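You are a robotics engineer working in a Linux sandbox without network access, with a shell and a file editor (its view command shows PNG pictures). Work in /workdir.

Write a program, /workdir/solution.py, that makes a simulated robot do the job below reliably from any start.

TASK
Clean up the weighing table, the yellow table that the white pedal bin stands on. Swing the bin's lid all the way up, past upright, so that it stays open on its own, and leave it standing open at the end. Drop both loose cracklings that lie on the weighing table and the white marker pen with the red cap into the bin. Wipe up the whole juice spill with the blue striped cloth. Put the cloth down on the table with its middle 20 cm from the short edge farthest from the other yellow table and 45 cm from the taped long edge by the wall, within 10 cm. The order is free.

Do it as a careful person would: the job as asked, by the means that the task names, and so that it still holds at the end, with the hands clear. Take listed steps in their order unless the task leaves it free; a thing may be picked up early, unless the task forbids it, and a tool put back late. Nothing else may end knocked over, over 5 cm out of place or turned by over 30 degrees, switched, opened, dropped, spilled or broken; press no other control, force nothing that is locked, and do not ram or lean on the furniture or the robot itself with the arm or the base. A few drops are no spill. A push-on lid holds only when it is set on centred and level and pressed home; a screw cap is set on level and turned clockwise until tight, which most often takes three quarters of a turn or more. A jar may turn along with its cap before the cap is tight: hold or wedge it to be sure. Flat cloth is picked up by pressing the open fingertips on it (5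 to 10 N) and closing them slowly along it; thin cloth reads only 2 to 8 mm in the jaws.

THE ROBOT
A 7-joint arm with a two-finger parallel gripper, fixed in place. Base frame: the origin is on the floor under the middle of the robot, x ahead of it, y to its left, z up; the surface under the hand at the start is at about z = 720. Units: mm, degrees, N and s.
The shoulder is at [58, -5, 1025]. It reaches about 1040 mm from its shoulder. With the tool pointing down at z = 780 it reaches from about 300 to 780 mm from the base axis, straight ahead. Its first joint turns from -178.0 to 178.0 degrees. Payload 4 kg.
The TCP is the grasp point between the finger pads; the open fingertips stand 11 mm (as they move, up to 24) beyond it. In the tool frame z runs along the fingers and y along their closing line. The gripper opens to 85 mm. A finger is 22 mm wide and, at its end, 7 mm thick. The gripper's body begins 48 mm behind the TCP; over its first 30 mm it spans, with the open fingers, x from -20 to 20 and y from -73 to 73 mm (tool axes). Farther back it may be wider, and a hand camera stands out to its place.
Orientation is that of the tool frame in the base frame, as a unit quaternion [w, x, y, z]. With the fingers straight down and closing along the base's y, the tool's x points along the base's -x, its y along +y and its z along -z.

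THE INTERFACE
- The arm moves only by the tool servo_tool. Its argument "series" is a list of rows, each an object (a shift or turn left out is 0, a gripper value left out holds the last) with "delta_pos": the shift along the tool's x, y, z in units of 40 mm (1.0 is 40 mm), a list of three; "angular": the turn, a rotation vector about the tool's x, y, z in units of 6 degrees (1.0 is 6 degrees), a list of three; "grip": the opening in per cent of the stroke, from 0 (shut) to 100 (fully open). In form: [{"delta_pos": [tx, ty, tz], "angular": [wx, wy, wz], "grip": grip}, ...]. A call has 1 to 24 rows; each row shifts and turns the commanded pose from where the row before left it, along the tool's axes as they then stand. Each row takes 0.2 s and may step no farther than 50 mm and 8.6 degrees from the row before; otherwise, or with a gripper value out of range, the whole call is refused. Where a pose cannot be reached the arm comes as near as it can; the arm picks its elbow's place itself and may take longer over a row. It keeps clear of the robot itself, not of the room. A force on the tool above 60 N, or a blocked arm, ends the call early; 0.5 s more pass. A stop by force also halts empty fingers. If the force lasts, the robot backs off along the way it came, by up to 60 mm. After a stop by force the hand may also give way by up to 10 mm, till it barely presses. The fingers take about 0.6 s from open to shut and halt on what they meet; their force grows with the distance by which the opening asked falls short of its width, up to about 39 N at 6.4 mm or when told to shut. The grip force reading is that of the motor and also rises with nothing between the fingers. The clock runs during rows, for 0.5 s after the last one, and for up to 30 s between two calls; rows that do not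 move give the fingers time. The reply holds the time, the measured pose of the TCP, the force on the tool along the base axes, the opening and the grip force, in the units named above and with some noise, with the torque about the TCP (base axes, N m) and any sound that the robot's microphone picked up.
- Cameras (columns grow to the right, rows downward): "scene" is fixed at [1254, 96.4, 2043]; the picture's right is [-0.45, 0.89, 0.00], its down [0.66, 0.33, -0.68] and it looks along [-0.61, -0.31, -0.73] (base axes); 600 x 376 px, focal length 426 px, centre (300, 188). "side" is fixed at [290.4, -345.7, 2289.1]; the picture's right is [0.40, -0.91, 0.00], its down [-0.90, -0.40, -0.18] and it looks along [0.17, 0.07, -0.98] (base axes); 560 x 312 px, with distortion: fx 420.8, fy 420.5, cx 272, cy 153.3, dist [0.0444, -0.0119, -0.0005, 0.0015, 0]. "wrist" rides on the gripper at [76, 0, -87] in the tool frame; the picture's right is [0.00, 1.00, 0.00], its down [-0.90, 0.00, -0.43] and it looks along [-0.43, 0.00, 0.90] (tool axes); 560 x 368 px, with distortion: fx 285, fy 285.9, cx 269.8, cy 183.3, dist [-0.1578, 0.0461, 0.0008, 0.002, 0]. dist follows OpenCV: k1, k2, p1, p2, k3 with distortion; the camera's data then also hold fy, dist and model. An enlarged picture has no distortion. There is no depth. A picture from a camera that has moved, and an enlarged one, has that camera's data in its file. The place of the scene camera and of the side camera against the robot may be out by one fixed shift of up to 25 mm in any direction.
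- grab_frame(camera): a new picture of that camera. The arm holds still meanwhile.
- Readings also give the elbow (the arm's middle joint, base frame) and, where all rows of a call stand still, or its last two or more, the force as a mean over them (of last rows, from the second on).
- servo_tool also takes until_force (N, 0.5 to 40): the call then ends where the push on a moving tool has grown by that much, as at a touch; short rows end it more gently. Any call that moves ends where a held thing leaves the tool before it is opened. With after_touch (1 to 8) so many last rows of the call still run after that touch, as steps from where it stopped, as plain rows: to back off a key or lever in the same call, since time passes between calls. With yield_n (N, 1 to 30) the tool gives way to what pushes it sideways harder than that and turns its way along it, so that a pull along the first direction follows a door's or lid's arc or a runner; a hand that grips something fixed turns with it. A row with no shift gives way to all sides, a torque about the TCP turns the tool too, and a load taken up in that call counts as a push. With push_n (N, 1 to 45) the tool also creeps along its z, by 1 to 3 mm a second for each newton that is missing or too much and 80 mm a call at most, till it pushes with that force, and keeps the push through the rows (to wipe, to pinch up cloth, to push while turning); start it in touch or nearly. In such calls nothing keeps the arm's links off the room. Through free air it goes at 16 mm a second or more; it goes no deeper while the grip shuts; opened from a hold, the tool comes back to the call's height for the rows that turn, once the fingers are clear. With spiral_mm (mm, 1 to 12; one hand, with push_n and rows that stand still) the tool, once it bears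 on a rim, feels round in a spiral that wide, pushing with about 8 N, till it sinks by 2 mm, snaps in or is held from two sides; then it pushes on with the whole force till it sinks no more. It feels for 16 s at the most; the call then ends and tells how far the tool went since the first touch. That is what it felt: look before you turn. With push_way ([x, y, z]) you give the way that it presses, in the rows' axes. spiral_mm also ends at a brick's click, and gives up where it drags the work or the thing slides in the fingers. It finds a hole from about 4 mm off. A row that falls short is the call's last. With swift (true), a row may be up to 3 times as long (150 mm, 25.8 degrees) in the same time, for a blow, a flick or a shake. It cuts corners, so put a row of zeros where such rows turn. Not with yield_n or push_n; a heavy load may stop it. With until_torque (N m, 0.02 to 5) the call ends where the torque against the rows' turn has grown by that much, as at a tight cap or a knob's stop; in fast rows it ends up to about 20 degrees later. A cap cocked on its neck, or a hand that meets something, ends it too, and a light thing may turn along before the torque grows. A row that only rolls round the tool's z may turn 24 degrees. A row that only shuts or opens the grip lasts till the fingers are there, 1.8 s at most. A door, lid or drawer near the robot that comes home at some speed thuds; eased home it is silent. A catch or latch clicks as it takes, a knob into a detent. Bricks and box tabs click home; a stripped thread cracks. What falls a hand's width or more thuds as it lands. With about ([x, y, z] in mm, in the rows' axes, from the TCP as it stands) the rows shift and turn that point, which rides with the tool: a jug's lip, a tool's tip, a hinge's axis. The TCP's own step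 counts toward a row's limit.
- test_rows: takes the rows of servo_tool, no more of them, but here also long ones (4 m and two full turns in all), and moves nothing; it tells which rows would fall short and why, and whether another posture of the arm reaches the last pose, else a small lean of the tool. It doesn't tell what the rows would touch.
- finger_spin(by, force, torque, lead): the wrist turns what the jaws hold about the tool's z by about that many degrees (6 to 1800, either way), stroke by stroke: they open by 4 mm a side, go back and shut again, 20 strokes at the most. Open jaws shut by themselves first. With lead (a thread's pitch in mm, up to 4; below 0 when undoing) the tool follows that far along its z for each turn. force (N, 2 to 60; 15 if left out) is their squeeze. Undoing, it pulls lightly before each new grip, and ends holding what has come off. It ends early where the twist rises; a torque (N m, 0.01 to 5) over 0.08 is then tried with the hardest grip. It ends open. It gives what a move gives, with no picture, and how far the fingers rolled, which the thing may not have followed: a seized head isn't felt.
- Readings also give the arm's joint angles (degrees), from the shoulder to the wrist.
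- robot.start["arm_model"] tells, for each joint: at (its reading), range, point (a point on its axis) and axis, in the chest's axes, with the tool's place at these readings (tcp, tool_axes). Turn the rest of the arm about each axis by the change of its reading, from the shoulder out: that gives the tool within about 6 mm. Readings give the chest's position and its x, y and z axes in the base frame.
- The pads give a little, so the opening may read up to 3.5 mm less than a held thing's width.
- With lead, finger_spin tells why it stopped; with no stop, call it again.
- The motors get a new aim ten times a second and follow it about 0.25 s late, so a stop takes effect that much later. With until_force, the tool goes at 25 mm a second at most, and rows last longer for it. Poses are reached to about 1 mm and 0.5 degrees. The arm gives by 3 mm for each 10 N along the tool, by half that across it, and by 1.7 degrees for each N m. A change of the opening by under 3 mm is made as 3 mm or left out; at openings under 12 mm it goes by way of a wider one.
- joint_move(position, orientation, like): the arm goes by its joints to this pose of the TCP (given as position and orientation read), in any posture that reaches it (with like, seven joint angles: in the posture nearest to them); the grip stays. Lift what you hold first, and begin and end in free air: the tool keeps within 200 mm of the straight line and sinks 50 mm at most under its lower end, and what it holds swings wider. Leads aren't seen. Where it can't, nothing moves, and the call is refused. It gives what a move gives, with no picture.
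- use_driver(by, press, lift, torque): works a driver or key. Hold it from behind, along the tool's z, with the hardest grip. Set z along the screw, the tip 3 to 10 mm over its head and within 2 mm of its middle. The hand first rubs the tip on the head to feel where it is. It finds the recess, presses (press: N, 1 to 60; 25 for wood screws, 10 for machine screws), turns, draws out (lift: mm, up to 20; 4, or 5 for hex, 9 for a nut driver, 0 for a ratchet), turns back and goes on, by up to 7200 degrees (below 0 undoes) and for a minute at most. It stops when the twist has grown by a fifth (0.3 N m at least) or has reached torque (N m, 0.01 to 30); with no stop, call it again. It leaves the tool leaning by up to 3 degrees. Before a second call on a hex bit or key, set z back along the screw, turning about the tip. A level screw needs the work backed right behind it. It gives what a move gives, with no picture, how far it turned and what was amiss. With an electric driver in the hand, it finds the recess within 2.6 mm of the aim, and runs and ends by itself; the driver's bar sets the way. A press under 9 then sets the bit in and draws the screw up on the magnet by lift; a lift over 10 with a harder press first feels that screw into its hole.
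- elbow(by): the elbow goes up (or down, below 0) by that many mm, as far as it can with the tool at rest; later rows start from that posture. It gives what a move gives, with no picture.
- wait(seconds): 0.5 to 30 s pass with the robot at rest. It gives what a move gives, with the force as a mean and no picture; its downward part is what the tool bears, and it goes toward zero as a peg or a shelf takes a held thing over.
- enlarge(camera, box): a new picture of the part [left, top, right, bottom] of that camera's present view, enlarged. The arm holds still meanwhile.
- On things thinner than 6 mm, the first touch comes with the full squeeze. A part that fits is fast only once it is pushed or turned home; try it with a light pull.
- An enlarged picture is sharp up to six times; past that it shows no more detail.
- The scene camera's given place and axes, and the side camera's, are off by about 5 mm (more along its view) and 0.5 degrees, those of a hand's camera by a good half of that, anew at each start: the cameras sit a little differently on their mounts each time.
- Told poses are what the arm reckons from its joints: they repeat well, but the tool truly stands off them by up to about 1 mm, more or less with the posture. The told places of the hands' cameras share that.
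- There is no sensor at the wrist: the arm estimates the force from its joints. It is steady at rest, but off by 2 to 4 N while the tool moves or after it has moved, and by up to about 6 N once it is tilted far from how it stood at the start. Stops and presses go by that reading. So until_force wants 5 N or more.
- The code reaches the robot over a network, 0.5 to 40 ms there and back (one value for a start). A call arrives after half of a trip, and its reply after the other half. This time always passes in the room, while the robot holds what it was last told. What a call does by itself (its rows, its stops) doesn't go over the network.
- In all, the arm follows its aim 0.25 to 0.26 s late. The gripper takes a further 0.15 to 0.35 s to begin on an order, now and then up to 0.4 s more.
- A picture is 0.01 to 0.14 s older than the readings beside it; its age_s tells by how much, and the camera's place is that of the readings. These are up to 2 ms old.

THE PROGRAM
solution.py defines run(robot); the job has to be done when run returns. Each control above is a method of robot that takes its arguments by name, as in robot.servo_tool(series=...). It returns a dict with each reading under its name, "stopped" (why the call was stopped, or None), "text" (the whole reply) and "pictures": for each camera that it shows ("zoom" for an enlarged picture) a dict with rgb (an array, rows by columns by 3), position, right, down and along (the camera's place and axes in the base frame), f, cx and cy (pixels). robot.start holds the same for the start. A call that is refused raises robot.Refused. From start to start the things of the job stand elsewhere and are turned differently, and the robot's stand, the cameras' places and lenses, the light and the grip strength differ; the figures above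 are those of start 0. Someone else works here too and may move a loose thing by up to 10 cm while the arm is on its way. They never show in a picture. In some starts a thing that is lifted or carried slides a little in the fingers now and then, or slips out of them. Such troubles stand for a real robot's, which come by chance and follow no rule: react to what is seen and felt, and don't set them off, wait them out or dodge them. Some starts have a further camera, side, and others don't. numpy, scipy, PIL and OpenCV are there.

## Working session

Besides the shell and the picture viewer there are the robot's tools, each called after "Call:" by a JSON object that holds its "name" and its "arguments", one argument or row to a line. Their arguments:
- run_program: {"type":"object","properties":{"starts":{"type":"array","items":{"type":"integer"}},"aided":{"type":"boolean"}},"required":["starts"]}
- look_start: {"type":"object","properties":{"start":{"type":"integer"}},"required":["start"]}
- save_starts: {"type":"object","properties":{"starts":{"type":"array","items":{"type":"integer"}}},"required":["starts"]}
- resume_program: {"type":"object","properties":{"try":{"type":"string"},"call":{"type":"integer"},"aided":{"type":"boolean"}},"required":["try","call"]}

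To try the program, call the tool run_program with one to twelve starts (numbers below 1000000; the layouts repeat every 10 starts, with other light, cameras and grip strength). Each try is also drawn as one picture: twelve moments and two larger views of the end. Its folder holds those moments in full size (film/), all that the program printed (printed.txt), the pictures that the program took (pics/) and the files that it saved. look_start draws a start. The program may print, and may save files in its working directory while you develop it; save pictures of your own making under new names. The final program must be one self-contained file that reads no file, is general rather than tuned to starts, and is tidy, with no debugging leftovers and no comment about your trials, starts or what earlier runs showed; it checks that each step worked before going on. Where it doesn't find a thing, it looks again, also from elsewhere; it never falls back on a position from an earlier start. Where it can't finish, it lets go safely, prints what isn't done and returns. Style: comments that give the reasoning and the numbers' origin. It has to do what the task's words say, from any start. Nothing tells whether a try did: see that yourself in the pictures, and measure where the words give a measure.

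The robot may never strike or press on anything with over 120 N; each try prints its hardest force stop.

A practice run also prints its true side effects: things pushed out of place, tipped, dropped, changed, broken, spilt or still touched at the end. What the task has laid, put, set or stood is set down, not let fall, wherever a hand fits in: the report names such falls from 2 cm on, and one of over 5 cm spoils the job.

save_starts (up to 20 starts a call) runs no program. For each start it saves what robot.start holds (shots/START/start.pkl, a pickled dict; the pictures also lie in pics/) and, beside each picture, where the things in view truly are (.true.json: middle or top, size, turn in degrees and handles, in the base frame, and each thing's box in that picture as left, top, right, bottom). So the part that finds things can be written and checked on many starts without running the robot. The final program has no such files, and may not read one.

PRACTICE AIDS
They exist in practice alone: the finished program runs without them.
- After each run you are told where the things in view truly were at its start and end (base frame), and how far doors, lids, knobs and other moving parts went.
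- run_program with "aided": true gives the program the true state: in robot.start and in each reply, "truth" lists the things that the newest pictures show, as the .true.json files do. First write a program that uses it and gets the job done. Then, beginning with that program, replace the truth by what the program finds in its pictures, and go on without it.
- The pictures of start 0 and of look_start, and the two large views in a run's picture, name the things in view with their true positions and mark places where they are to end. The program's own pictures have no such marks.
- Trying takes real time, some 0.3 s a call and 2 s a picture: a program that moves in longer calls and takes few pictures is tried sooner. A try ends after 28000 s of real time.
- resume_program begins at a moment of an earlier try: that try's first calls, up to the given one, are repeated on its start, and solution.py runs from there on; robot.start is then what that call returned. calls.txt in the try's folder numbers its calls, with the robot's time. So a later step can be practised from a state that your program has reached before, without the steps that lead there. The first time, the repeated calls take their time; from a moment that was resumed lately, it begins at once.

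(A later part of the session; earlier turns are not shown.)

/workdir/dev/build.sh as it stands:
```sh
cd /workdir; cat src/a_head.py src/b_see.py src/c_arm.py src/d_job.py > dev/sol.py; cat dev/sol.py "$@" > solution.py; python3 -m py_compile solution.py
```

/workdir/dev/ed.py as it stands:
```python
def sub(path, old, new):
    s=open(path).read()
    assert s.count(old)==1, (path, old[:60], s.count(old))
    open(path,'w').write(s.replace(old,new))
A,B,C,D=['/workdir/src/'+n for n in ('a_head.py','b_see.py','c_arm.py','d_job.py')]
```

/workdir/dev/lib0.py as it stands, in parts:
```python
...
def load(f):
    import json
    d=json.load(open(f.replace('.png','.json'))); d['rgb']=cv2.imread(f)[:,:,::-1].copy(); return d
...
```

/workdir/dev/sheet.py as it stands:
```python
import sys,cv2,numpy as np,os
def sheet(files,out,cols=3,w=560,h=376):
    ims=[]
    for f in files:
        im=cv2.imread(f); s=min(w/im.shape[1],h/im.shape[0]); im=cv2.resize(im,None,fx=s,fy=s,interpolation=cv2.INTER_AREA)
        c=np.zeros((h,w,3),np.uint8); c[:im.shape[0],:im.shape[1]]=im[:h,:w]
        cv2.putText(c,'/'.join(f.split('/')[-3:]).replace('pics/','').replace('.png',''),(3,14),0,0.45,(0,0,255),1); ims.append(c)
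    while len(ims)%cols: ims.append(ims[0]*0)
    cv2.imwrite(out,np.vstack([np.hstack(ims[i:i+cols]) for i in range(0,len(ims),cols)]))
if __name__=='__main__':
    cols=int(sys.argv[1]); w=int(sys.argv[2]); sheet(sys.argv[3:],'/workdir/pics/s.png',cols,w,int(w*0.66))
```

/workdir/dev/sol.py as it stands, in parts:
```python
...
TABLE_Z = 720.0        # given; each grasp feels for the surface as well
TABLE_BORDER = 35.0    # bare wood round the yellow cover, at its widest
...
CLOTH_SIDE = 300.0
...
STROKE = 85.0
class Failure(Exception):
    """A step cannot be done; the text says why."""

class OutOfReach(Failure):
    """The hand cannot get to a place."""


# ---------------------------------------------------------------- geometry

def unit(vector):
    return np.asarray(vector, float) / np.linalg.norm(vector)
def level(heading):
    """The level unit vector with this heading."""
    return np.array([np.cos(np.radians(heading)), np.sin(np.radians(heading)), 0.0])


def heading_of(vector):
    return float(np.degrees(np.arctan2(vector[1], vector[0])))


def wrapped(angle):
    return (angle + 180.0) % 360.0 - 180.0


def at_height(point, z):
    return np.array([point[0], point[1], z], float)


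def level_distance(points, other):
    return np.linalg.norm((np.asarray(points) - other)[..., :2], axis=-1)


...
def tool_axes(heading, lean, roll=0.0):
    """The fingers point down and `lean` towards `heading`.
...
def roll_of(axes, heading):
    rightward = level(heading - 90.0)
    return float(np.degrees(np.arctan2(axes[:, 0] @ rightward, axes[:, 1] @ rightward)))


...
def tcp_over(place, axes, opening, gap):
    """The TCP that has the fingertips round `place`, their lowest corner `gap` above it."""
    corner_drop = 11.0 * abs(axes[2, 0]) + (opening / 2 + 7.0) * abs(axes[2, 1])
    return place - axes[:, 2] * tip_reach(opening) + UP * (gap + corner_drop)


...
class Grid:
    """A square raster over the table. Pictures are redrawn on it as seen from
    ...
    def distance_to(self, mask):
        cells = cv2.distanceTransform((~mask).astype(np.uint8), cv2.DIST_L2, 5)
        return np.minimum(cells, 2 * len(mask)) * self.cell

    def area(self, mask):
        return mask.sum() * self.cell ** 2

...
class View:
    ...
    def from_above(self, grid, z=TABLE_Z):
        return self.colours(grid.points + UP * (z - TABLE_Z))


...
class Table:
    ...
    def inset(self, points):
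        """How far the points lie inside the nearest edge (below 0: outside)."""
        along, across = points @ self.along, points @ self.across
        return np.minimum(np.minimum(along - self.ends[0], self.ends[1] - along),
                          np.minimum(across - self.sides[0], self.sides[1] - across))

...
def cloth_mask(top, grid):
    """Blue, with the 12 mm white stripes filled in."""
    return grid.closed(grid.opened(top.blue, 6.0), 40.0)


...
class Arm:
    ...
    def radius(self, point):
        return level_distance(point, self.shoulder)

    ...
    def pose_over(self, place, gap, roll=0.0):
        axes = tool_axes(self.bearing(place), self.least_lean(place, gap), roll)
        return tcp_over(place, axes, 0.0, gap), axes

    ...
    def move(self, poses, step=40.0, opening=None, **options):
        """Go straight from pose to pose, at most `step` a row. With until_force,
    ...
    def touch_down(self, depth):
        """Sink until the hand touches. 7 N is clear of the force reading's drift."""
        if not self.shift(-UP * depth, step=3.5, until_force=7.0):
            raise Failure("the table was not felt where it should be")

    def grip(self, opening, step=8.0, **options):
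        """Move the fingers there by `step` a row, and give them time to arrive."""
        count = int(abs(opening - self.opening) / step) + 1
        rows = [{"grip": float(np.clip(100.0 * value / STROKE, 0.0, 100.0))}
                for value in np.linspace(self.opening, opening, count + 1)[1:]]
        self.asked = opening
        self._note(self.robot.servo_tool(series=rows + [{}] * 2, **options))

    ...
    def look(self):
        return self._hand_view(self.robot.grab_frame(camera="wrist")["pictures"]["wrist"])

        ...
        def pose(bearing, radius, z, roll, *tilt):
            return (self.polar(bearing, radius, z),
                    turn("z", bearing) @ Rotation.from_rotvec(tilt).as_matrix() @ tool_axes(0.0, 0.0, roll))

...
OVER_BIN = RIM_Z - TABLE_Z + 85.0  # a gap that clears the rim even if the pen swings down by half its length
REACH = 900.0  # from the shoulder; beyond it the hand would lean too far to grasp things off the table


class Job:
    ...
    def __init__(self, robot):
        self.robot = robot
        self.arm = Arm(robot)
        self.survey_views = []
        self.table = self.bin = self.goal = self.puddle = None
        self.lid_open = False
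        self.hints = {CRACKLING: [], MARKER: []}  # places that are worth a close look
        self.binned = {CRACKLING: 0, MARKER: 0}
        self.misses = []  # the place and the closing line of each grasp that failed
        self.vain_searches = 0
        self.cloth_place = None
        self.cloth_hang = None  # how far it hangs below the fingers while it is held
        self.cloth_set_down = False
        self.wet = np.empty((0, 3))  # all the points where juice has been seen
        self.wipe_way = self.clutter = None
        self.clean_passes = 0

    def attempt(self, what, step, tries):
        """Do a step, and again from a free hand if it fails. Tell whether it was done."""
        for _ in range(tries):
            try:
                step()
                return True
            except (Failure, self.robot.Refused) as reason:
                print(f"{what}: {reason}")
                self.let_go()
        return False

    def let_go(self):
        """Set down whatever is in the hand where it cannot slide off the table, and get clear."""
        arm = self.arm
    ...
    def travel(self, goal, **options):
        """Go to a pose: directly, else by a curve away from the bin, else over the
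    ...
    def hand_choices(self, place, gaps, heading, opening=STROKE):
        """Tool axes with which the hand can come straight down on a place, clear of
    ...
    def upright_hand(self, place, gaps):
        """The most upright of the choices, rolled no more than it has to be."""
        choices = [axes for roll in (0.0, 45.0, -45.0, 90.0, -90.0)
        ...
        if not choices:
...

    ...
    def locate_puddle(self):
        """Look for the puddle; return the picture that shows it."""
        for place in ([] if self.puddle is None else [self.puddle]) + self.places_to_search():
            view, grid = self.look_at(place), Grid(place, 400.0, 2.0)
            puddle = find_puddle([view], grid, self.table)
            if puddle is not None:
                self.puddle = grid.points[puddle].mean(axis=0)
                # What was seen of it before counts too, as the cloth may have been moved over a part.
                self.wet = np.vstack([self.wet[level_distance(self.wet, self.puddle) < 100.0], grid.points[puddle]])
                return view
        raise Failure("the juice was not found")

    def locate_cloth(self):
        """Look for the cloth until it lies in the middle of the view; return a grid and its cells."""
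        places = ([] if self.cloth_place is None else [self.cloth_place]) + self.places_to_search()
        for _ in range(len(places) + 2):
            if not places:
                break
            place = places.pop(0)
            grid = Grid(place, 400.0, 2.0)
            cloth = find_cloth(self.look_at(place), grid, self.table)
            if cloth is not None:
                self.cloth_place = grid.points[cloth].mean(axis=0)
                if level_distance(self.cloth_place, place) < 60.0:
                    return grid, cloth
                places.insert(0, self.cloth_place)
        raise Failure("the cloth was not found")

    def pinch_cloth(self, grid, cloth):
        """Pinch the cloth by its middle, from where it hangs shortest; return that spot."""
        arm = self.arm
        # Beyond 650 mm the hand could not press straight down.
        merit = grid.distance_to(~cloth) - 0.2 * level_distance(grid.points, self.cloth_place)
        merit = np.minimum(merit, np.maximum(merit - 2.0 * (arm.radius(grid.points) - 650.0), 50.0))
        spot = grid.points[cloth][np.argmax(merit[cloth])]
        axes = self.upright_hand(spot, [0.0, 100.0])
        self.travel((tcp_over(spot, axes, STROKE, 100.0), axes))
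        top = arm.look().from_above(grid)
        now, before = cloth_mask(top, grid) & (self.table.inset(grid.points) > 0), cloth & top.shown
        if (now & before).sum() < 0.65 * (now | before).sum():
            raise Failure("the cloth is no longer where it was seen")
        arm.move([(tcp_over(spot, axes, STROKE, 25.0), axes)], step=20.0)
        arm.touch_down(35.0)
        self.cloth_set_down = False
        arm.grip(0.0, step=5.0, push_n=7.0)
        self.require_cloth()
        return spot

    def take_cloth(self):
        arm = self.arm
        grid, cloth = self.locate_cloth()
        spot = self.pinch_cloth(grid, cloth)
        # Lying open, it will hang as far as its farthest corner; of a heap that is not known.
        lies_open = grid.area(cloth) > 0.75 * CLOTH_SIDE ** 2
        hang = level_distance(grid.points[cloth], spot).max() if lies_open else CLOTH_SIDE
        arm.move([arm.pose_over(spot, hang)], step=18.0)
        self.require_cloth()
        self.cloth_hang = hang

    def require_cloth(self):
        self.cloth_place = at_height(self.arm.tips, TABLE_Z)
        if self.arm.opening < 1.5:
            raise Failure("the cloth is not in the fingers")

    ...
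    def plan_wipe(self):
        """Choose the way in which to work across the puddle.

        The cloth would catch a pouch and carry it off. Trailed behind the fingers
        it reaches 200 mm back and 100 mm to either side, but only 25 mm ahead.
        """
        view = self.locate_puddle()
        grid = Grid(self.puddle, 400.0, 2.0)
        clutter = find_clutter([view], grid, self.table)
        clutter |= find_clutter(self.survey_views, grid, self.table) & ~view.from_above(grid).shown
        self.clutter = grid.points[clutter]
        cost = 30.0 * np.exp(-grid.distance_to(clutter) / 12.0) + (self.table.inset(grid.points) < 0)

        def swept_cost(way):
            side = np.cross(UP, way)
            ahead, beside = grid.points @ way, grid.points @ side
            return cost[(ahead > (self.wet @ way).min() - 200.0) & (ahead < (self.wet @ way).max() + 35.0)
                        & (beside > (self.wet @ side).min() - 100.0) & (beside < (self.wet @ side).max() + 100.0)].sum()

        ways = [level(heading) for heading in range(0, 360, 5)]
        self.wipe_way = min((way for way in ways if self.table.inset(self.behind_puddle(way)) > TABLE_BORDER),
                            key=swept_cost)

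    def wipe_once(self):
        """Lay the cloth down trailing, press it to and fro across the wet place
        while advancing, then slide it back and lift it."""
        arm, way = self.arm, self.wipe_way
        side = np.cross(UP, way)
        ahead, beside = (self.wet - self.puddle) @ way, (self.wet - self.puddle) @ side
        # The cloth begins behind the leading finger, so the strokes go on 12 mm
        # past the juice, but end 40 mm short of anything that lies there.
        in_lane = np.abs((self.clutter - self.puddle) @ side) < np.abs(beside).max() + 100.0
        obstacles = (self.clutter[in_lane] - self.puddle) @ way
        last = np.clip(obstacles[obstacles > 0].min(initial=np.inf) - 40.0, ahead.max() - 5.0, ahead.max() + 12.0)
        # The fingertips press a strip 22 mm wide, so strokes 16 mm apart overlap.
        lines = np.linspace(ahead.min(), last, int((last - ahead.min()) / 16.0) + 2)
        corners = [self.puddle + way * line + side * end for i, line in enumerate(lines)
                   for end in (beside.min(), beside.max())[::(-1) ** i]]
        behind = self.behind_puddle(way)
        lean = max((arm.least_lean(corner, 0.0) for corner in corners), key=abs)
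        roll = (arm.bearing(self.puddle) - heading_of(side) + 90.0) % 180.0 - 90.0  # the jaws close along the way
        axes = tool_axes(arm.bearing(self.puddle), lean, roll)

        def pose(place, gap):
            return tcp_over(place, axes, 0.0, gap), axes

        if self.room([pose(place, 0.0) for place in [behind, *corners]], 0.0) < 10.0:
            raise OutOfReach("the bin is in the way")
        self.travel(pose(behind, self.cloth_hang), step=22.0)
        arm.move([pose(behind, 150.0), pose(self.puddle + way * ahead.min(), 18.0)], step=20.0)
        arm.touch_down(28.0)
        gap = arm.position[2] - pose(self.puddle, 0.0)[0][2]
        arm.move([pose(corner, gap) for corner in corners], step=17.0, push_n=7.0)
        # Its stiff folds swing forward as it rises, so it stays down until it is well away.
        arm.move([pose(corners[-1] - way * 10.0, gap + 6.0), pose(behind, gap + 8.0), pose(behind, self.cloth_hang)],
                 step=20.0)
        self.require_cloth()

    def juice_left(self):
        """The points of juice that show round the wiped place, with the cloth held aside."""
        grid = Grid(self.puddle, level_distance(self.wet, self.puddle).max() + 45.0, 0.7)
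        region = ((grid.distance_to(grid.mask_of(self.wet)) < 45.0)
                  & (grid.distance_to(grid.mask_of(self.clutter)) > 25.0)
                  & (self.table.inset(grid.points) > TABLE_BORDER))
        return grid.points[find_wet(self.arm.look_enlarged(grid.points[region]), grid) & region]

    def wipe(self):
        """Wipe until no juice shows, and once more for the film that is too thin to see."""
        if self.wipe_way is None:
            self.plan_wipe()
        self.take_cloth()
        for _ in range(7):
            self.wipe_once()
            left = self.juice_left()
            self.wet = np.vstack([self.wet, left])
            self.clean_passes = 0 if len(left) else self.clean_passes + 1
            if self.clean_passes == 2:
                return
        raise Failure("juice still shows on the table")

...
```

```bash
cd /workdir && cat src/c_arm.py; cat dev/e18.py; cat dev/state.py; cat dev/trace.py
```

```text
# ---------------------------------------------------------------- the arm

LEANS = sorted(range(-30, 61, 2), key=abs)


def hand_outline(opening):
    """The hand's outermost points in the tool frame. The fingertips may come
    6 mm closer to things than the rest, so they count that much smaller."""
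    pad, tip = opening / 2 + 7.0, tip_reach(opening)
    fingers_and_wrist = [(side * x, y, z) for side in (-1, 1)
                         for x, y, z in [(5, pad - 6, tip), (11, pad + 8, tip - 40), (20, 73, -48), (45, 45, -310)]]
    body_and_camera = [(0, 0, tip), (0, 73, -110), (-60, 30, -110), (100, 25, -87), (95, 45, -160)]
    return np.array([[x, side * y, z] for side in (-1, 1) for x, y, z in fingers_and_wrist + body_and_camera])


class Arm:
    """Moves in base-frame poses, each a pair of TCP position and tool axes."""

    def __init__(self, robot):
        self.robot = robot
        self._note(robot.start)
        model = robot.start["arm_model"]
        joints = np.array(model["point"], float)
        chest_axes = np.array(robot.start["chest axes"], float)
        self.shoulder = at_height(joints[0], joints[1][2]) @ chest_axes + robot.start["chest position"]
        self.upper_arm = np.linalg.norm(joints[3] - joints[1])
        self.forearm = np.linalg.norm(joints[5] - joints[3])
        self.hand = np.linalg.norm(model["tcp"] - joints[5])
        self.camera_error = np.zeros(3)  # in the tool frame
        self.asked = self.opening
        self.colour_gains = self._white_balance(View(robot.start["pictures"]["wrist"]))

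    def _white_balance(self, view):
        """The gains that take out the hand camera's colour cast, which can make
        white look tan. The links of the open fingers are a neutral black."""
        y, z = np.meshgrid(np.r_[-46:-35, 36:47], np.arange(-52.0, -44.0))
        seen = view.colours(np.dstack([np.full(y.shape, 20.0), y, z]) @ self.axes.T + self.position)
        black = seen.high <= 1.5 * np.median(seen.high)
        means = np.array([channel[black].mean() + 1.0 for channel in (seen.r, seen.g, seen.b)])
        return np.clip(means[1] / means, 0.8, 1.25)

    def _note(self, reply):
        w, x, y, z = reply["orientation"]
        self.reply = reply
        self.position = np.array(reply["position"], float)
        self.axes = Rotation.from_quat([x, y, z, w]).as_matrix()
        self.opening = float(reply["gripper_width"])

    @property
    def tips(self):
        return self.position + self.axes[:, 2] * tip_reach(self.opening)

    def bearing(self, point):
        return heading_of(point - self.shoulder)

    def radius(self, point):
        return level_distance(point, self.shoulder)

    def polar(self, bearing, radius, z):
        return at_height(self.shoulder + level(bearing) * radius, z)

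    def reaches(self, position, axes):
        """The elbow's range allows 243 to 735 mm from shoulder to wrist; 30 mm are kept in hand."""
        return 273.0 < np.linalg.norm(position - axes[:, 2] * self.hand - self.shoulder) < 705.0

    def least_lean(self, place, gap):
        """The least lean with which the fingertips reach this height over `place`."""
        for lean in LEANS:
            axes = tool_axes(self.bearing(place), lean)
            if self.reaches(tcp_over(place, axes, 0.0, gap), axes):
                return lean
        raise OutOfReach("the place is out of reach")

    def pose_over(self, place, gap, roll=0.0):
        axes = tool_axes(self.bearing(place), self.least_lean(place, gap), roll)
        return tcp_over(place, axes, 0.0, gap), axes

    def _upright_posture(self, position, axes):
        """The joint angles for a pose with the whole arm in one upright plane, the elbow up."""
        wrist = position - axes[:, 2] * self.hand - self.shoulder
        a, b, c = self.upper_arm, self.forearm, np.linalg.norm(wrist)
        wrist_slope, spread, bend, tool_slope = np.degrees(np.arccos(np.clip(
            [wrist[2] / c, (a * a + c * c - b * b) / (2 * a * c), (c * c - a * a - b * b) / (2 * a * b), axes[2, 2]],
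            -1.0, 1.0)))
        slope, heading = wrist_slope - spread, heading_of(wrist)
        return np.array([heading, slope, 0.0, bend, 0.0, tool_slope - slope - bend, -roll_of(axes, heading)])

    def square_up(self, position, axes):
        """Go by the joints to a pose in free air, in the upright posture if the arm
        finds a way to that: its stand may leave no room for the elbow there."""
        pose = {"position": position.tolist(), "orientation": np.roll(Rotation.from_matrix(axes).as_quat(), 1).tolist()}
        try:
            self._note(self.robot.joint_move(**pose, like=self._upright_posture(position, axes).tolist()))
        except self.robot.Refused:
            self._note(self.robot.joint_move(**pose))
        if self.reply["stopped"]:
            raise Failure(self.reply["stopped"])

    def raise_elbow(self):
        """Turns of the tool swing the elbow aside little by little; bring it back up."""
        slope = np.radians(self._upright_posture(self.position, self.axes)[1])
        sag = self.shoulder[2] + self.upper_arm * np.cos(slope) - self.reply["elbow"][2]
        if sag > 20.0:
            self._note(self.robot.elbow(by=float(sag)))

    def _rows(self, poses, step):
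        rows, position, axes = [], self.position, self.axes
        for goal, goal_axes in poses:
            rotation = Rotation.from_matrix(axes.T @ goal_axes).as_rotvec(degrees=True)
            count = int(max(np.linalg.norm(goal - position) / step, np.linalg.norm(rotation) / 8.0)) + 1
            for _ in range(count):
                rows.append({"delta_pos": (axes.T @ (goal - position) / count / 40.0).tolist(),
                             "angular": (rotation / count / 6.0).tolist()})
                axes = axes @ Rotation.from_rotvec(rotation / count, degrees=True).as_matrix()
            position = goal
        return rows

    def move(self, poses, step=40.0, opening=None, **options):
        """Go straight from pose to pose, at most `step` a row. With until_force,
        tell whether it touched; any other stop is a failure."""
        rows = self._rows(poses, step)
        if opening is not None:
            rows[0]["grip"], self.asked = 100.0 * opening / STROKE, opening
        for first in range(0, len(rows), 24):
            self._note(self.robot.servo_tool(series=rows[first:first + 24], **options))
            if self.reply["stopped"]:
                if "until_force" in options:
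                    return True
                raise Failure(self.reply["stopped"])
        if np.linalg.norm(self.position - poses[-1][0]) > 25.0:
            raise Failure("the arm fell short of its aim")
        return False

    def shift(self, offset, **options):
        return self.move([(self.position + offset, self.axes)], **options)

    def touch_down(self, depth):
        """Sink until the hand touches. 7 N is clear of the force reading's drift."""
        if not self.shift(-UP * depth, step=3.5, until_force=7.0):
            raise Failure("the table was not felt where it should be")

    def grip(self, opening, step=8.0, **options):
        """Move the fingers there by `step` a row, and give them time to arrive."""
        count = int(abs(opening - self.opening) / step) + 1
        rows = [{"grip": float(np.clip(100.0 * value / STROKE, 0.0, 100.0))}
                for value in np.linspace(self.opening, opening, count + 1)[1:]]
        self.asked = opening
        self._note(self.robot.servo_tool(series=rows + [{}] * 2, **options))

    def squeeze(self, force):
        """Close until the fingers bear on something with this force; tell whether they do.

        Each step, a little over the least that the gripper makes, adds up to 16 N.
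        The motor's force can be high for a moment as the fingers land, so they
        must also stand short of their aim.
        """
        while self.opening > THINNEST and self.asked > 0.0 and (
                self.reply["grasp_force"] < force or self.opening - self.asked < 2.5):
            before = self.opening
            self.grip(max(self.asked - 3.3, 0.0))
            if self.opening > before + 0.5:  # they are on their way round by a wider opening
                self.wait(1.5)
        return self.opening > THINNEST

    def wait(self, seconds):
        self._note(self.robot.wait(seconds=seconds))

    def _hand_view(self, picture):
        view = View(picture, self.opening)
        view.position -= self.axes @ self.camera_error
        view.rgb = np.minimum(np.rint(view.rgb * self.colour_gains), 255).astype(np.uint8)
        return view

    def look(self):
        return self._hand_view(self.robot.grab_frame(camera="wrist")["pictures"]["wrist"])

    def look_enlarged(self, points):
        """An enlarged picture of the part of the hand camera's view that holds the points."""
        view = self.look()
        pixels, shown = view.project(points)
        if shown.mean() < 0.5:
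            raise Failure("the place to inspect is out of the hand camera's view")
        box = np.r_[np.floor(pixels[shown].min(axis=0)), np.ceil(pixels[shown].max(axis=0))]
        return self._hand_view(self.robot.enlarge(camera="wrist", box=box.astype(int).tolist())["pictures"]["zoom"])

    def arc(self, start, end):
        """Poses from start to end that swing round the base instead of cutting past
        it, and that roll the hand through the middle of the last joint's range."""
        def parts(position, axes):
            bearing = self.bearing(position)
            roll = roll_of(axes, bearing)
            tilt = Rotation.from_matrix(turn("z", -bearing) @ axes @ tool_axes(0.0, 0.0, roll).T)
            return np.r_[bearing, self.radius(position), position[2], roll, tilt.as_rotvec()]

        def pose(bearing, radius, z, roll, *tilt):
            return (self.polar(bearing, radius, z),
                    turn("z", bearing) @ Rotation.from_rotvec(tilt).as_matrix() @ tool_axes(0.0, 0.0, roll))

        first, last = parts(*start), parts(*end)
        last[0] = first[0] + wrapped(last[0] - first[0])
        count = int(max(np.linalg.norm(end[0] - start[0]) / 75.0, abs(last[3] - first[3]) / 45.0)) + 2
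        return [pose(*values) for values in np.linspace(first, last, count)[1:]]


np.set_printoptions(precision=0, suppress=True, linewidth=200)
def _truth(robot):
    t=robot.grab_frame(camera='wrist')['truth']; t=t['things'] if isinstance(t,dict) else t
    return {x['name']:x for x in t}
def run(robot):
    folder='046_start61'
    job=Job(robot); arm=job.arm
    pics=sorted(_glob.glob('/workdir/runs/%s/pics/*.png'%folder))
    job.survey_views=[_load(p) for p in [p for p in pics if 'wrist' in p][2:8]]
    job.table=Table(job.survey_views+[_load(p) for p in pics if '000_s' in p])
    job.bin=Bin(np.array([550.,-520,720]),level(135.)); job.lid_open=True
    job.cloth_place=np.array([649.,-99,720]); job.puddle=np.array([400.,-79,720]); job.goal=np.array([520.,0,720])
    job.plan_wipe(); way=job.wipe_way; side=np.cross(UP,way)
    normal=level(-82.5); spot=np.array([654.,-102,720])+normal*OFFSET
    axes=next(job.hand_choices(spot,[0.,100.],7.5))
    job.travel((tcp_over(spot, axes, STROKE, 100.0), axes))
    arm.move([(tcp_over(spot, axes, STROKE, 25.0), axes)], step=20.0); arm.touch_down(35.0)
    arm.grip(0.0, step=5.0, push_n=7.0)
    hang=job.cloth_hang=np.hypot(150,150+OFFSET)
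    arm.move([arm.pose_over(spot, hang)], step=18.0)
    def note(tag):
        t=_truth(robot); c=np.array(t['dish cloth']['own_corners'])-job.puddle
        print(tag,'w',arm.opening,'tips %.0f'%((arm.tips-job.puddle)@way),'ahead',c@way,'side',c@side,'z',c[:,2])
        snap(robot,np.array([440.,-20,720]),200,cams=('scene',))
    mv=arm.move; n=[0]
    def move(poses,**k):
        if len(poses)==3 and k.get('step')==20.0:
            p=arm.position.copy(); note('end')
            for back,up in PATHS[n[0]]:
                mv([(p-way*back+UP*up,arm.axes)],step=20.); note('  back %d up %d'%(back,up))
            n[0]+=1
            return mv(poses[-1:],**k)
        r=mv(poses,**k)
        if len(poses)==2 and k.get('step')==20.0: note('laid')
        return r
    arm.move=move
    for _ in PATHS:
        job.wipe_once(); print('left',len(job.juice_left()))
OFFSET=95.
PATHS=[[(60,7),(100,7),(140,7),(190,8)],[(35,45),(65,85),(95,125),(135,175)]]

# ---- development: rebuild a Job from an earlier try's pictures
import glob as _glob, json as _json, re as _re_
from PIL import Image as _Image
def _load(p, opening=85.0):
    d=_json.load(open(p[:-4]+'.json')); d['rgb']=np.array(_Image.open(p).convert('RGB'))
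    return View(d, opening if 'wrist' in p else None)
def restore(robot, folder):
    job=Job(robot)
    pics=sorted(_glob.glob('/workdir/runs/%s/pics/*.png'%folder))
    wr=[p for p in pics if 'wrist' in p][2:8]
    job.survey_views=[_load(p) for p in wr]
    fixed=[_load(p) for p in pics if '000_s' in p]
    job.table=Table(job.survey_views+fixed)
    tr=open('/workdir/runs/%s/trace.txt'%folder).read()
    m=_re_.search(r'measure_bin\(\) -> None.*\] \[(.*)\] (\S+)',tr)
    job.bin=Bin(np.array(m.group(1).split(),float),level(float(m.group(2))))
    m=_re_.search(r'calibrate\(\) -> None.*\] \[(.*)\]',tr)
    job.arm.camera_error=np.array(m.group(1).split(),float)
    m=_re_.search(r'cloth \[(.*)\] puddle \[(.*)\]',tr)
    job.cloth_place=np.array(m.group(1).split(),float); job.puddle=np.array(m.group(2).split(),float)
    job.goal=job.table.point(job.table.ends[1]-200,job.table.sides[1]-450)
    job.lid_open=True
    return job
def snap(robot, place, half=260, cams=('scene','side')):
    for cam in cams:
        if cam not in robot.start['pictures']: 
            try: pic=robot.grab_frame(camera=cam)['pictures'][cam]
            except Exception: continue
            robot.start['pictures'][cam]=pic
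        v=View(robot.start['pictures'][cam])
        px,_=v.project(Grid(place,half,half).points.reshape(-1,3))
        h,w=v.rgb.shape[:2]
        box=np.r_[np.maximum(px.min(0),0),np.minimum(px.max(0),[w,h])].astype(int).tolist()
        robot.enlarge(camera=cam,box=box)


# ---- development tracing (not part of the final program)
import time as _time
np.set_printoptions(precision=1, suppress=True, linewidth=200)
_log=open('trace.txt','w')
def _short(v):
    if isinstance(v,Kind): return v.name
    if isinstance(v,Sighting): return 'S(%s,%.2f)'%(v.place[:2],v.score)
    if isinstance(v,np.ndarray): return str(v) if v.size<=3 else ('h%.0f'%heading_of(v[:,0]) if v.shape==(3,3) else 'pts%d%s'%(len(v),v.mean(0)) if v.ndim==2 and v.shape[1]==3 else 'arr')
    if isinstance(v,(tuple,list)): return '('+','.join(_short(x) for x in v[:4])+')'
    if isinstance(v,(int,float,bool,str,np.generic)) or v is None: return str(v)
    return type(v).__name__
def _wrap(cls,name):
    f=getattr(cls,name)
    def g(self,*a,**k):
        arm=self if cls is Arm else self.arm; out='?'
        try:
            r=f(self,*a,**k); out=_short(r); return r
        except Exception as e:
            out='EXC '+str(e)[:150]; raise
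        finally:
            o=arm.reply; x='F %.0f'%o['grasp_force']
            if name=='survey' and self.table: x='goal %s bin %s hints %s cloth %s puddle %s'%(self.goal,self.bin and self.bin.middle,[_short(h) for h in self.hints.values()],self.cloth_place,self.puddle)
            if name=='calibrate': x=arm.camera_error
            if name=='measure_bin': x='%s %.1f'%(self.bin.middle,heading_of(self.bin.front))
            if name=='plan_wipe' and self.wipe_way is not None: x='way %.0f puddle %s n %d'%(heading_of(self.wipe_way),self.puddle,len(self.wet))
            if name=='locate_cloth': x=self.cloth_place
            print('%6.1f %s%s -> %s | tips %s w %.1f q %s %s'%(o['time'],name,_short(a),out,arm.tips,arm.opening,np.rint(o['joint angles']).astype(int),x),file=_log,flush=True)
    setattr(cls,name,g)
for _n in 'survey calibrate measure_bin open_lid check_lid look_closely plan_grasp draw_out pick carry_to_bin bin_one one_more_in_bin locate_cloth pinch_cloth set_cloth_down take_cloth plan_wipe wipe_once juice_left put_cloth_down let_go'.split():
    if hasattr(Job,_n): _wrap(Job,_n)
for _n in 'touch_down squeeze'.split(): _wrap(Arm,_n)
_re=Arm.raise_elbow
def _re2(self):
    t=self.reply['time']; q=np.rint(self.reply['joint angles']).astype(int); e=self.reply['elbow'][2]; p=self.position
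    _re(self)
    if self.reply['time']!=t: print('%6.1f elbow %s -> %s z %.0f -> %.0f moved %.1f %s'%(self.reply['time'],q,np.rint(self.reply['joint angles']).astype(int),e,self.reply['elbow'][2],np.linalg.norm(self.position-p),self.reply['stopped']),file=_log,flush=True)
Arm.raise_elbow=_re2
_wrap(Job,'find_goal')
_wo=Job.wipe_once
def _wo2(self):
    arm=self.arm; mv=arm.move; out=[]
    def move(*a,**k):
        r=mv(*a,**k)
        if arm.tips[2]<740:
            grid=Grid(arm.tips,220.,2.); blue=grid.opened(arm.look().from_above(grid).blue,6.)&(self.table.inset(grid.points)>0)
            out.append('%.0f/%.0f'%((arm.tips-self.puddle)@self.wipe_way,((grid.points[blue]-self.puddle)@self.wipe_way).max(initial=-999)))
        return r
    arm.move=move
    try: _wo(self)
    finally:
        del arm.move; print('lead',' '.join(out),file=_log,flush=True)
Job.wipe_once=_wo2
_di=Job.drop_in
def _di2(self,kind):
    _di(self,kind); v=self.arm.look()
    print('count',kind.name,list(self.binned.values()),[count_in_bin(k,v,self.bin.middle) for k in self.binned],file=_log,flush=True)
Job.drop_in=_di2
```

```bash
cd /workdir && ls runs | tail -15; cat runs/052*/printed.txt; ls runs/052*/pics | head -50; for d in runs/046_start6*; do echo $d; grep -E "plan_wipe|pinch_cloth|locate_cloth" $d/trace.txt | cut -c1-220 | head -4; done
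```

```text
046_start61
046_start62
046_start63
046_start64
046_start65
046_start66
046_start67
046_start68
046_start69
047_start61
048_start61
049_start61
050_start61
051_start61
052_start61
laid w 3.1 tips -44 ahead [ -60. -190. -255.  -90.] side [ 62.  64. -49. -45.] z [9. 1. 1. 1.]
end w 3.1 tips 56 ahead [  13.  -77. -167.    2.] side [ 73.  54. -65. -49.] z [2. 1. 1. 1.]
  back 60 up 7 w 3.1 tips -4 ahead [  19.  -79. -210.  -36.] side [ 70.  53. -37. -59.] z [1. 1. 1. 1.]
  back 100 up 7 w 3.1 tips -45 ahead [  23.  -85. -242.  -72.] side [ 58.  56. -13. -57.] z [2. 1. 1. 1.]
  back 140 up 7 w 3.1 tips -84 ahead [  12.  -97. -269. -108.] side [ 25.  52.  16. -56.] z [2. 1. 1. 1.]
  back 190 up 8 w 3.1 tips -135 ahead [ -27. -114. -292. -158.] side [-16.  49.  54. -53.] z [ 2.  1. -1.  1.]
left 5224
laid w 3.1 tips -43 ahead [ -64. -205. -257. -100.] side [-20.  61. -35. -28.] z [13.  1.  1.  1.]
end w 2.7 tips 56 ahead [  33.  -94. -175.   -1.] side [-52.  60. -67. -47.] z [1. 1. 1. 1.]
  back 35 up 45 w 3.1 tips 20 ahead [  20.  -94. -177.   -3.] side [-53.  60. -65. -49.] z [7. 1. 1. 1.]
  back 65 up 85 w 3.1 tips -10 ahead [  -6.  -94. -181.    4.] side [-49.  60. -62. -81.] z [4. 1. 1. 3.]
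  back 95 up 125 w 3.1 tips -39 ahead [ -37.  -94. -182.  -13.] side [ -35.   60.  -60. -109.] z [32.  1.  1. 40.]
  back 135 up 175 w 3.1 tips -80 ahead [ -75.  -91. -185.  -50.] side [-44.  51. -59. -95.] z [80.  1.  1. 92.]
left 647
119_wrist.json
119_wrist.png
122_wrist.json
122_wrist.png
132_wrist.json
132_wrist.png
133_scene.json
133_scene.png
134_zoom.json
134_zoom.png
140_wrist.json
140_wrist.png
141_zoom.json
141_zoom.png
143_wrist.json
143_wrist.png
144_zoom.json
144_zoom.png
146_wrist.json
146_wrist.png
147_zoom.json
147_zoom.png
149_wrist.json
149_wrist.png
150_zoom.json
150_zoom.png
152_wrist.json
152_wrist.png
153_zoom.json
153_zoom.png
155_wrist.json
155_wrist.png
156_zoom.json
156_zoom.png
160_wrist.json
160_wrist.png
161_zoom.json
161_zoom.png
167_wrist.json
167_wrist.png
168_zoom.json
168_zoom.png
170_wrist.json
170_wrist.png
171_zoom.json
171_zoom.png
173_wrist.json
173_wrist.png
174_zoom.json
174_zoom.png
runs/046_start60
runs/046_start61
runs/046_start62
runs/046_start63
runs/046_start64
runs/046_start65
runs/046_start66
runs/046_start67
runs/046_start68
runs/046_start69grep: runs/046_start60/trace.txt: No such file or directory
grep: runs/046_start61/trace.txt: No such file or directory
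grep: runs/046_start62/trace.txt: No such file or directory
grep: runs/046_start63/trace.txt: No such file or directory
grep: runs/046_start64/trace.txt: No such file or directory
grep: runs/046_start65/trace.txt: No such file or directory
grep: runs/046_start66/trace.txt: No such file or directory
grep: runs/046_start67/trace.txt: No such file or directory
grep: runs/046_start68/trace.txt: No such file or directory
grep: runs/046_start69/trace.txt: No such file or directory
```

```bash
cd /workdir && ls shots | head -100 | tr '\n' ' '; python3 - <<'E'
import json,glob
import numpy as np
np.set_printoptions(precision=0,suppress=True,linewidth=200)
for s in range(2000,2020):
    T={}
    for f in glob.glob(f'shots/{s}/pics/*.true.json'):
        d=json.load(open(f)); d=d['things'] if isinstance(d,dict) else d
        for x in d: T[x['name']]=x
    if s==2000: print(list(T)); print(T['dish cloth'])
    out=[]
    for n,x in T.items():
        if any(k in n for k in ('cloth','spill','juice','pouch','bag')):
            out.append('%s %s'%(n[:14],np.array(x.get('centre',x.get('top')))[:2]))
    print(s,' | '.join(out))
E
```

```text
0 1 10 1000 1001 1002 1003 1004 1005 1006 1007 1008 1009 1010 1011 1012 1013 1014 1015 1016 1017 1018 1019 11 12 13 14 15 16 17 18 19 2 2000 2001 2002 2003 2004 2005 2006 2007 2008 2009 2013 2015 2017 2019 2025 2027 2029 2035 2037 2039 3 4 5 6 7 8 9 ['pedal bin lid', 'pork crackling', 'pedal bin', 'marker pen', 'dish cloth', 'weighing table']
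{'name': 'dish cloth', 'centre': [699.0, -49.0, 721.0], 'corners': [[533.0, 81.0, 721.0], [573.0, -219.0, 721.0], [875.0, -185.0, 721.0], [835.0, 116.0, 721.0]], 'top_z': 722.0, 'own_corners': [[875.0, -185.0, 721.0], [835.0, 116.0, 721.0], [533.0, 81.0, 721.0], [573.0, -219.0, 721.0]], 'lies_open': 1.0, 'box': [190, 203, 309, 293]}
2000 dish cloth [699. -49.]
2001 dish cloth [649. -99.]
2002 dish cloth [649. -49.]
2003 dish cloth [ 389. -458.]
2004 dish cloth [649. -49.]
2005 dish cloth [599. -49.]
2006 dish cloth [ 389. -458.]
2007 dish cloth [599. -49.]
2008 dish cloth [649. -49.]
2009 dish cloth [599. -49.]
2010 
2011 
2012 
2013 dish cloth [ 389. -458.]
2014 
2015 dish cloth [599. -49.]
2016 
2017 dish cloth [599. -49.]
2018 
2019 dish cloth [599. -49.]
```

```bash
cd /workdir && for d in runs/030_start5*; do echo $d; grep -E "plan_wipe|pinch_cloth" $d/trace.txt | cut -c1-220 | head -2; done 2>&1 | head -40; python3 dev/sheet.py 5 380 shots/200[0-9]/pics/000_scene.png
```

```text
runs/030_start50
grep: runs/030_start50/trace.txt: No such file or directory
runs/030_start51
grep: runs/030_start51/trace.txt: No such file or directory
runs/030_start52
grep: runs/030_start52/trace.txt: No such file or directory
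runs/030_start53
grep: runs/030_start53/trace.txt: No such file or directory
runs/030_start54
grep: runs/030_start54/trace.txt: No such file or directory
runs/030_start55
grep: runs/030_start55/trace.txt: No such file or directory
runs/030_start56
grep: runs/030_start56/trace.txt: No such file or directory
runs/030_start57
grep: runs/030_start57/trace.txt: No such file or directory
runs/030_start58
grep: runs/030_start58/trace.txt: No such file or directory
runs/030_start59
grep: runs/030_start59/trace.txt: No such file or directory
```

View /workdir/pics/s.png

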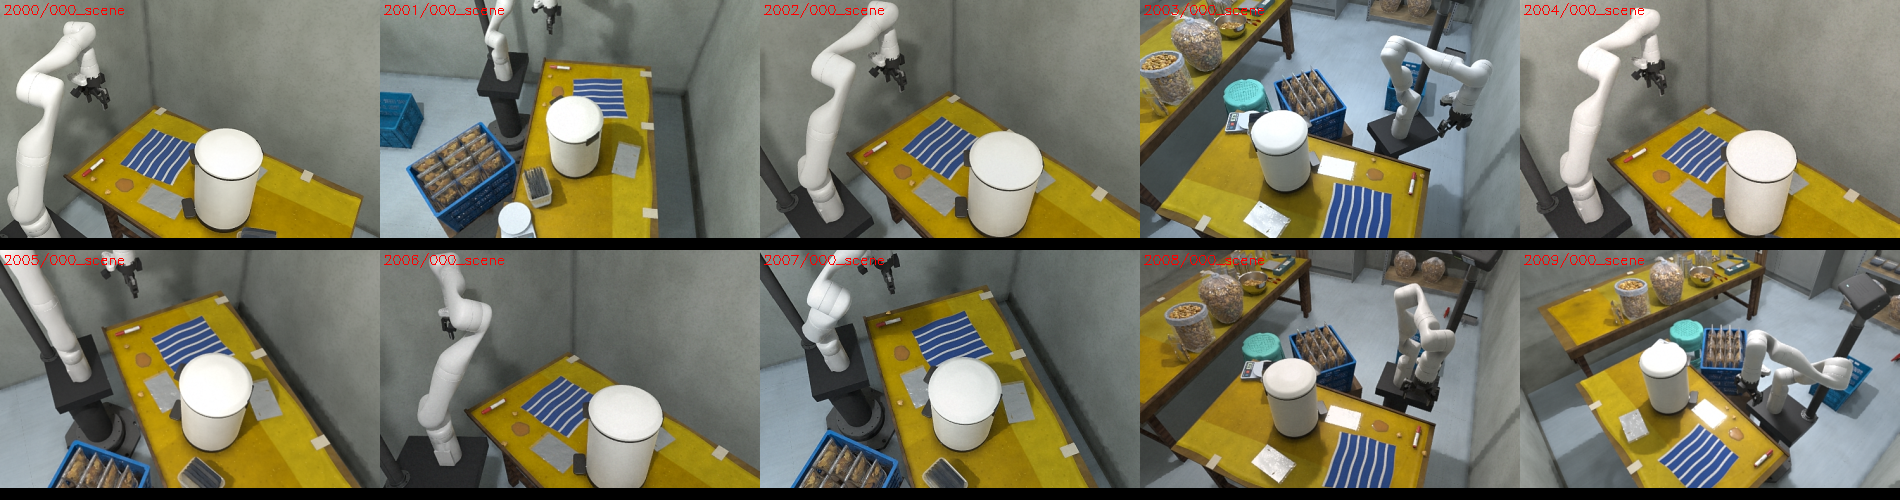

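```bash
cd /workdir && cp -r src src_bak3 && python3 - <<'E'
exec(open('dev/ed.py').read())
sub(A,'''class OutOfReach(Failure):
    """The hand cannot get to a place."""
''','''class OutOfReach(Failure):
    """The hand cannot get to a place."""


class NotFound(Failure):
    """A thing did not show in a search of the whole table."""
''')
sub(D,'''                self.let_go()
        return False
''','''                self.let_go()
                if isinstance(reason, NotFound):
                    break
        return False
''')
sub(D,'raise Failure("the juice was not found")','raise NotFound("the juice was not found")')
sub(D,'raise Failure("the cloth was not found")','raise NotFound("the cloth was not found")')
sub(D,'''        self.wipe_way = self.clutter = None
''','''        self.wipe_way = self.wipe_heading = self.wipe_radius = self.clutter = None
''')
s=open(D).read()
i=s.index('    def pinch_cloth(self'); j=s.index('    def require_cloth(self')
s=s[:i]+'''    def middle_hold(self, grid, cloth):
        """The spot and the tool axes for a pinch in the cloth's middle, from where it hangs shortest."""
        merit = grid.distance_to(~cloth) - 0.2 * level_distance(grid.points, self.cloth_place)
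        merit = np.minimum(merit, np.maximum(merit - 2.0 * (self.arm.radius(grid.points) - PRESS_REACH), 50.0))
        spot = grid.points[cloth][np.argmax(merit[cloth])]
        return spot, self.upright_hand(spot, [0.0, 100.0])

    def edge_hold(self, grid, cloth):
        """The same for a pinch just inside the middle of one edge, the hand turned so that
        this edge will lead in wiping. The cloth then trails in a narrow bundle; held by
        its middle it would spread wings to the sides, which can swing ahead."""
        points, way = grid.points[cloth] - self.cloth_place, heading_of(self.wipe_way)
        angle = cv2.minAreaRect(points[:, :2].astype(np.float32))[2]
        holds = []
        for swing in sorted(wrapped(angle - way + np.arange(0.0, 360.0, 90.0)), key=abs):
            outward = level(way + swing)
            # The outer finger lands 12 mm inside the edge.
            spot = self.cloth_place + outward * ((points @ outward).max() - STROKE / 2 - 12.0)
            if self.arm.radius(spot) < PRESS_REACH and self.table.inset(spot) > TABLE_BORDER + STROKE / 2:
                holds += [(spot, axes) for axes in self.hand_choices(spot, [0.0, 100.0], self.wipe_heading + swing)]
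        return min(holds, key=lambda hold: round(hold[1][2, 2], 2)) if holds else self.middle_hold(grid, cloth)

    def pinch_cloth(self, grid, cloth, spot, axes):
        """See that the cloth is still there, press the open fingertips on it and close them slowly."""
        arm = self.arm
        self.travel((tcp_over(spot, axes, STROKE, 100.0), axes))
        top = arm.look().from_above(grid)
        now, before = cloth_mask(top, grid) & (self.table.inset(grid.points) > 0), cloth & top.shown
        if (now & before).sum() < 0.65 * (now | before).sum():
            raise Failure("the cloth is no longer where it was seen")
        arm.move([(tcp_over(spot, axes, STROKE, 25.0), axes)], step=20.0)
        arm.touch_down(35.0)
        self.cloth_set_down = False
        arm.grip(0.0, step=5.0, push_n=7.0)
        self.require_cloth()

    def take_cloth(self, for_wiping):
        arm = self.arm
        grid, cloth = self.locate_cloth()
        lies_open = grid.area(cloth) > 0.75 * CLOTH_SIDE ** 2
        spot, axes = self.edge_hold(grid, cloth) if for_wiping and lies_open else self.middle_hold(grid, cloth)
        self.pinch_cloth(grid, cloth, spot, axes)
        # Lying open, it will hang as far as its farthest corner; of a heap that is not known.
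        hang = level_distance(grid.points[cloth], spot).max() if lies_open else CLOTH_SIDE
        arm.move([arm.pose_over(spot, hang, roll_of(axes, arm.bearing(spot)))], step=18.0)
        self.require_cloth()
        self.cloth_hang = hang

'''+s[j:]
open(D,'w').write(s)
sub(D,'''REACH = 900.0  # from the shoulder; beyond it the hand would lean too far to grasp things off the table
''','''REACH = 900.0  # from the shoulder; beyond it the hand would lean too far to grasp things off the table
PRESS_REACH = 650.0  # beyond it the arm is too nearly stretched to press straight down
''')
sub(D,'''                            key=swept_cost)
''','''                            key=swept_cost)
        # The jaws are to close along the way, with the hand rolled by a quarter turn at the most.
        bearing = self.arm.bearing(self.puddle)
        self.wipe_heading = bearing + 90.0 - (bearing - heading_of(self.wipe_way)) % 180.0
        self.wipe_radius = level_distance(self.wet, self.puddle).max() + 80.0  # the cloth smears no juice farther
''')
sub(D,'''        while advancing, then slide it back and lift it."""''','''        while advancing, then draw it back and up."""''')
sub(D,'''        roll = (arm.bearing(self.puddle) - heading_of(side) + 90.0) % 180.0 - 90.0  # the jaws close along the way
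        axes = tool_axes(arm.bearing(self.puddle), lean, roll)
''','''        axes = tool_axes(arm.bearing(self.puddle), lean, arm.bearing(self.puddle) - self.wipe_heading)
''')
sub(D,'''        self.travel(pose(behind, self.cloth_hang), step=22.0)
''','''        roll = arm.bearing(behind) - self.wipe_heading
        self.travel(arm.pose_over(behind, self.cloth_hang, roll), step=22.0)
''')
sub(D,'''        # Its stiff folds swing forward as it rises, so it stays down until it is well away.
        arm.move([pose(corners[-1] - way * 10.0, gap + 6.0), pose(behind, gap + 8.0), pose(behind, self.cloth_hang)],
                 step=20.0)
''','''        # Lifted on the spot it would swing ahead, so it leaves at a slant. From a
        # greater height than this its folds would hide the wiped place from the camera.
        arm.move([pose(corners[-1] - way * 10.0, gap + 6.0), arm.pose_over(behind, 205.0, roll)], step=20.0)
''')
sub(D,'''        grid = Grid(self.puddle, level_distance(self.wet, self.puddle).max() + 45.0, 0.7)
''','''        grid = Grid(self.puddle, self.wipe_radius, 0.7)
''')
sub(D,'''        self.take_cloth()
        for _ in range(7):''','''        self.take_cloth(for_wiping=True)
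        for _ in range(7):''')
sub(D,'''            self.take_cloth()
        if self.cloth_hang is not None:
''','''            self.take_cloth(for_wiping=False)
        if self.cloth_hang is not None:
            arm.move([arm.pose_over(at_height(arm.tips, TABLE_Z), self.cloth_hang)], step=20.0)
''')
sub(D,'''            spot = self.pinch_cloth(grid, cloth)
''','''            spot, axes = self.middle_hold(grid, cloth)
            self.pinch_cloth(grid, cloth, spot, axes)
''')
E
grep -n "def _wo2" -A14 dev/trace.py | head -3; sh dev/build.sh dev/trace.py; awk 'length>120' dev/sol.py
```

```text
42:def _wo2(self):
43-    arm=self.arm; mv=arm.move; out=[]
44-    def move(*a,**k):
```

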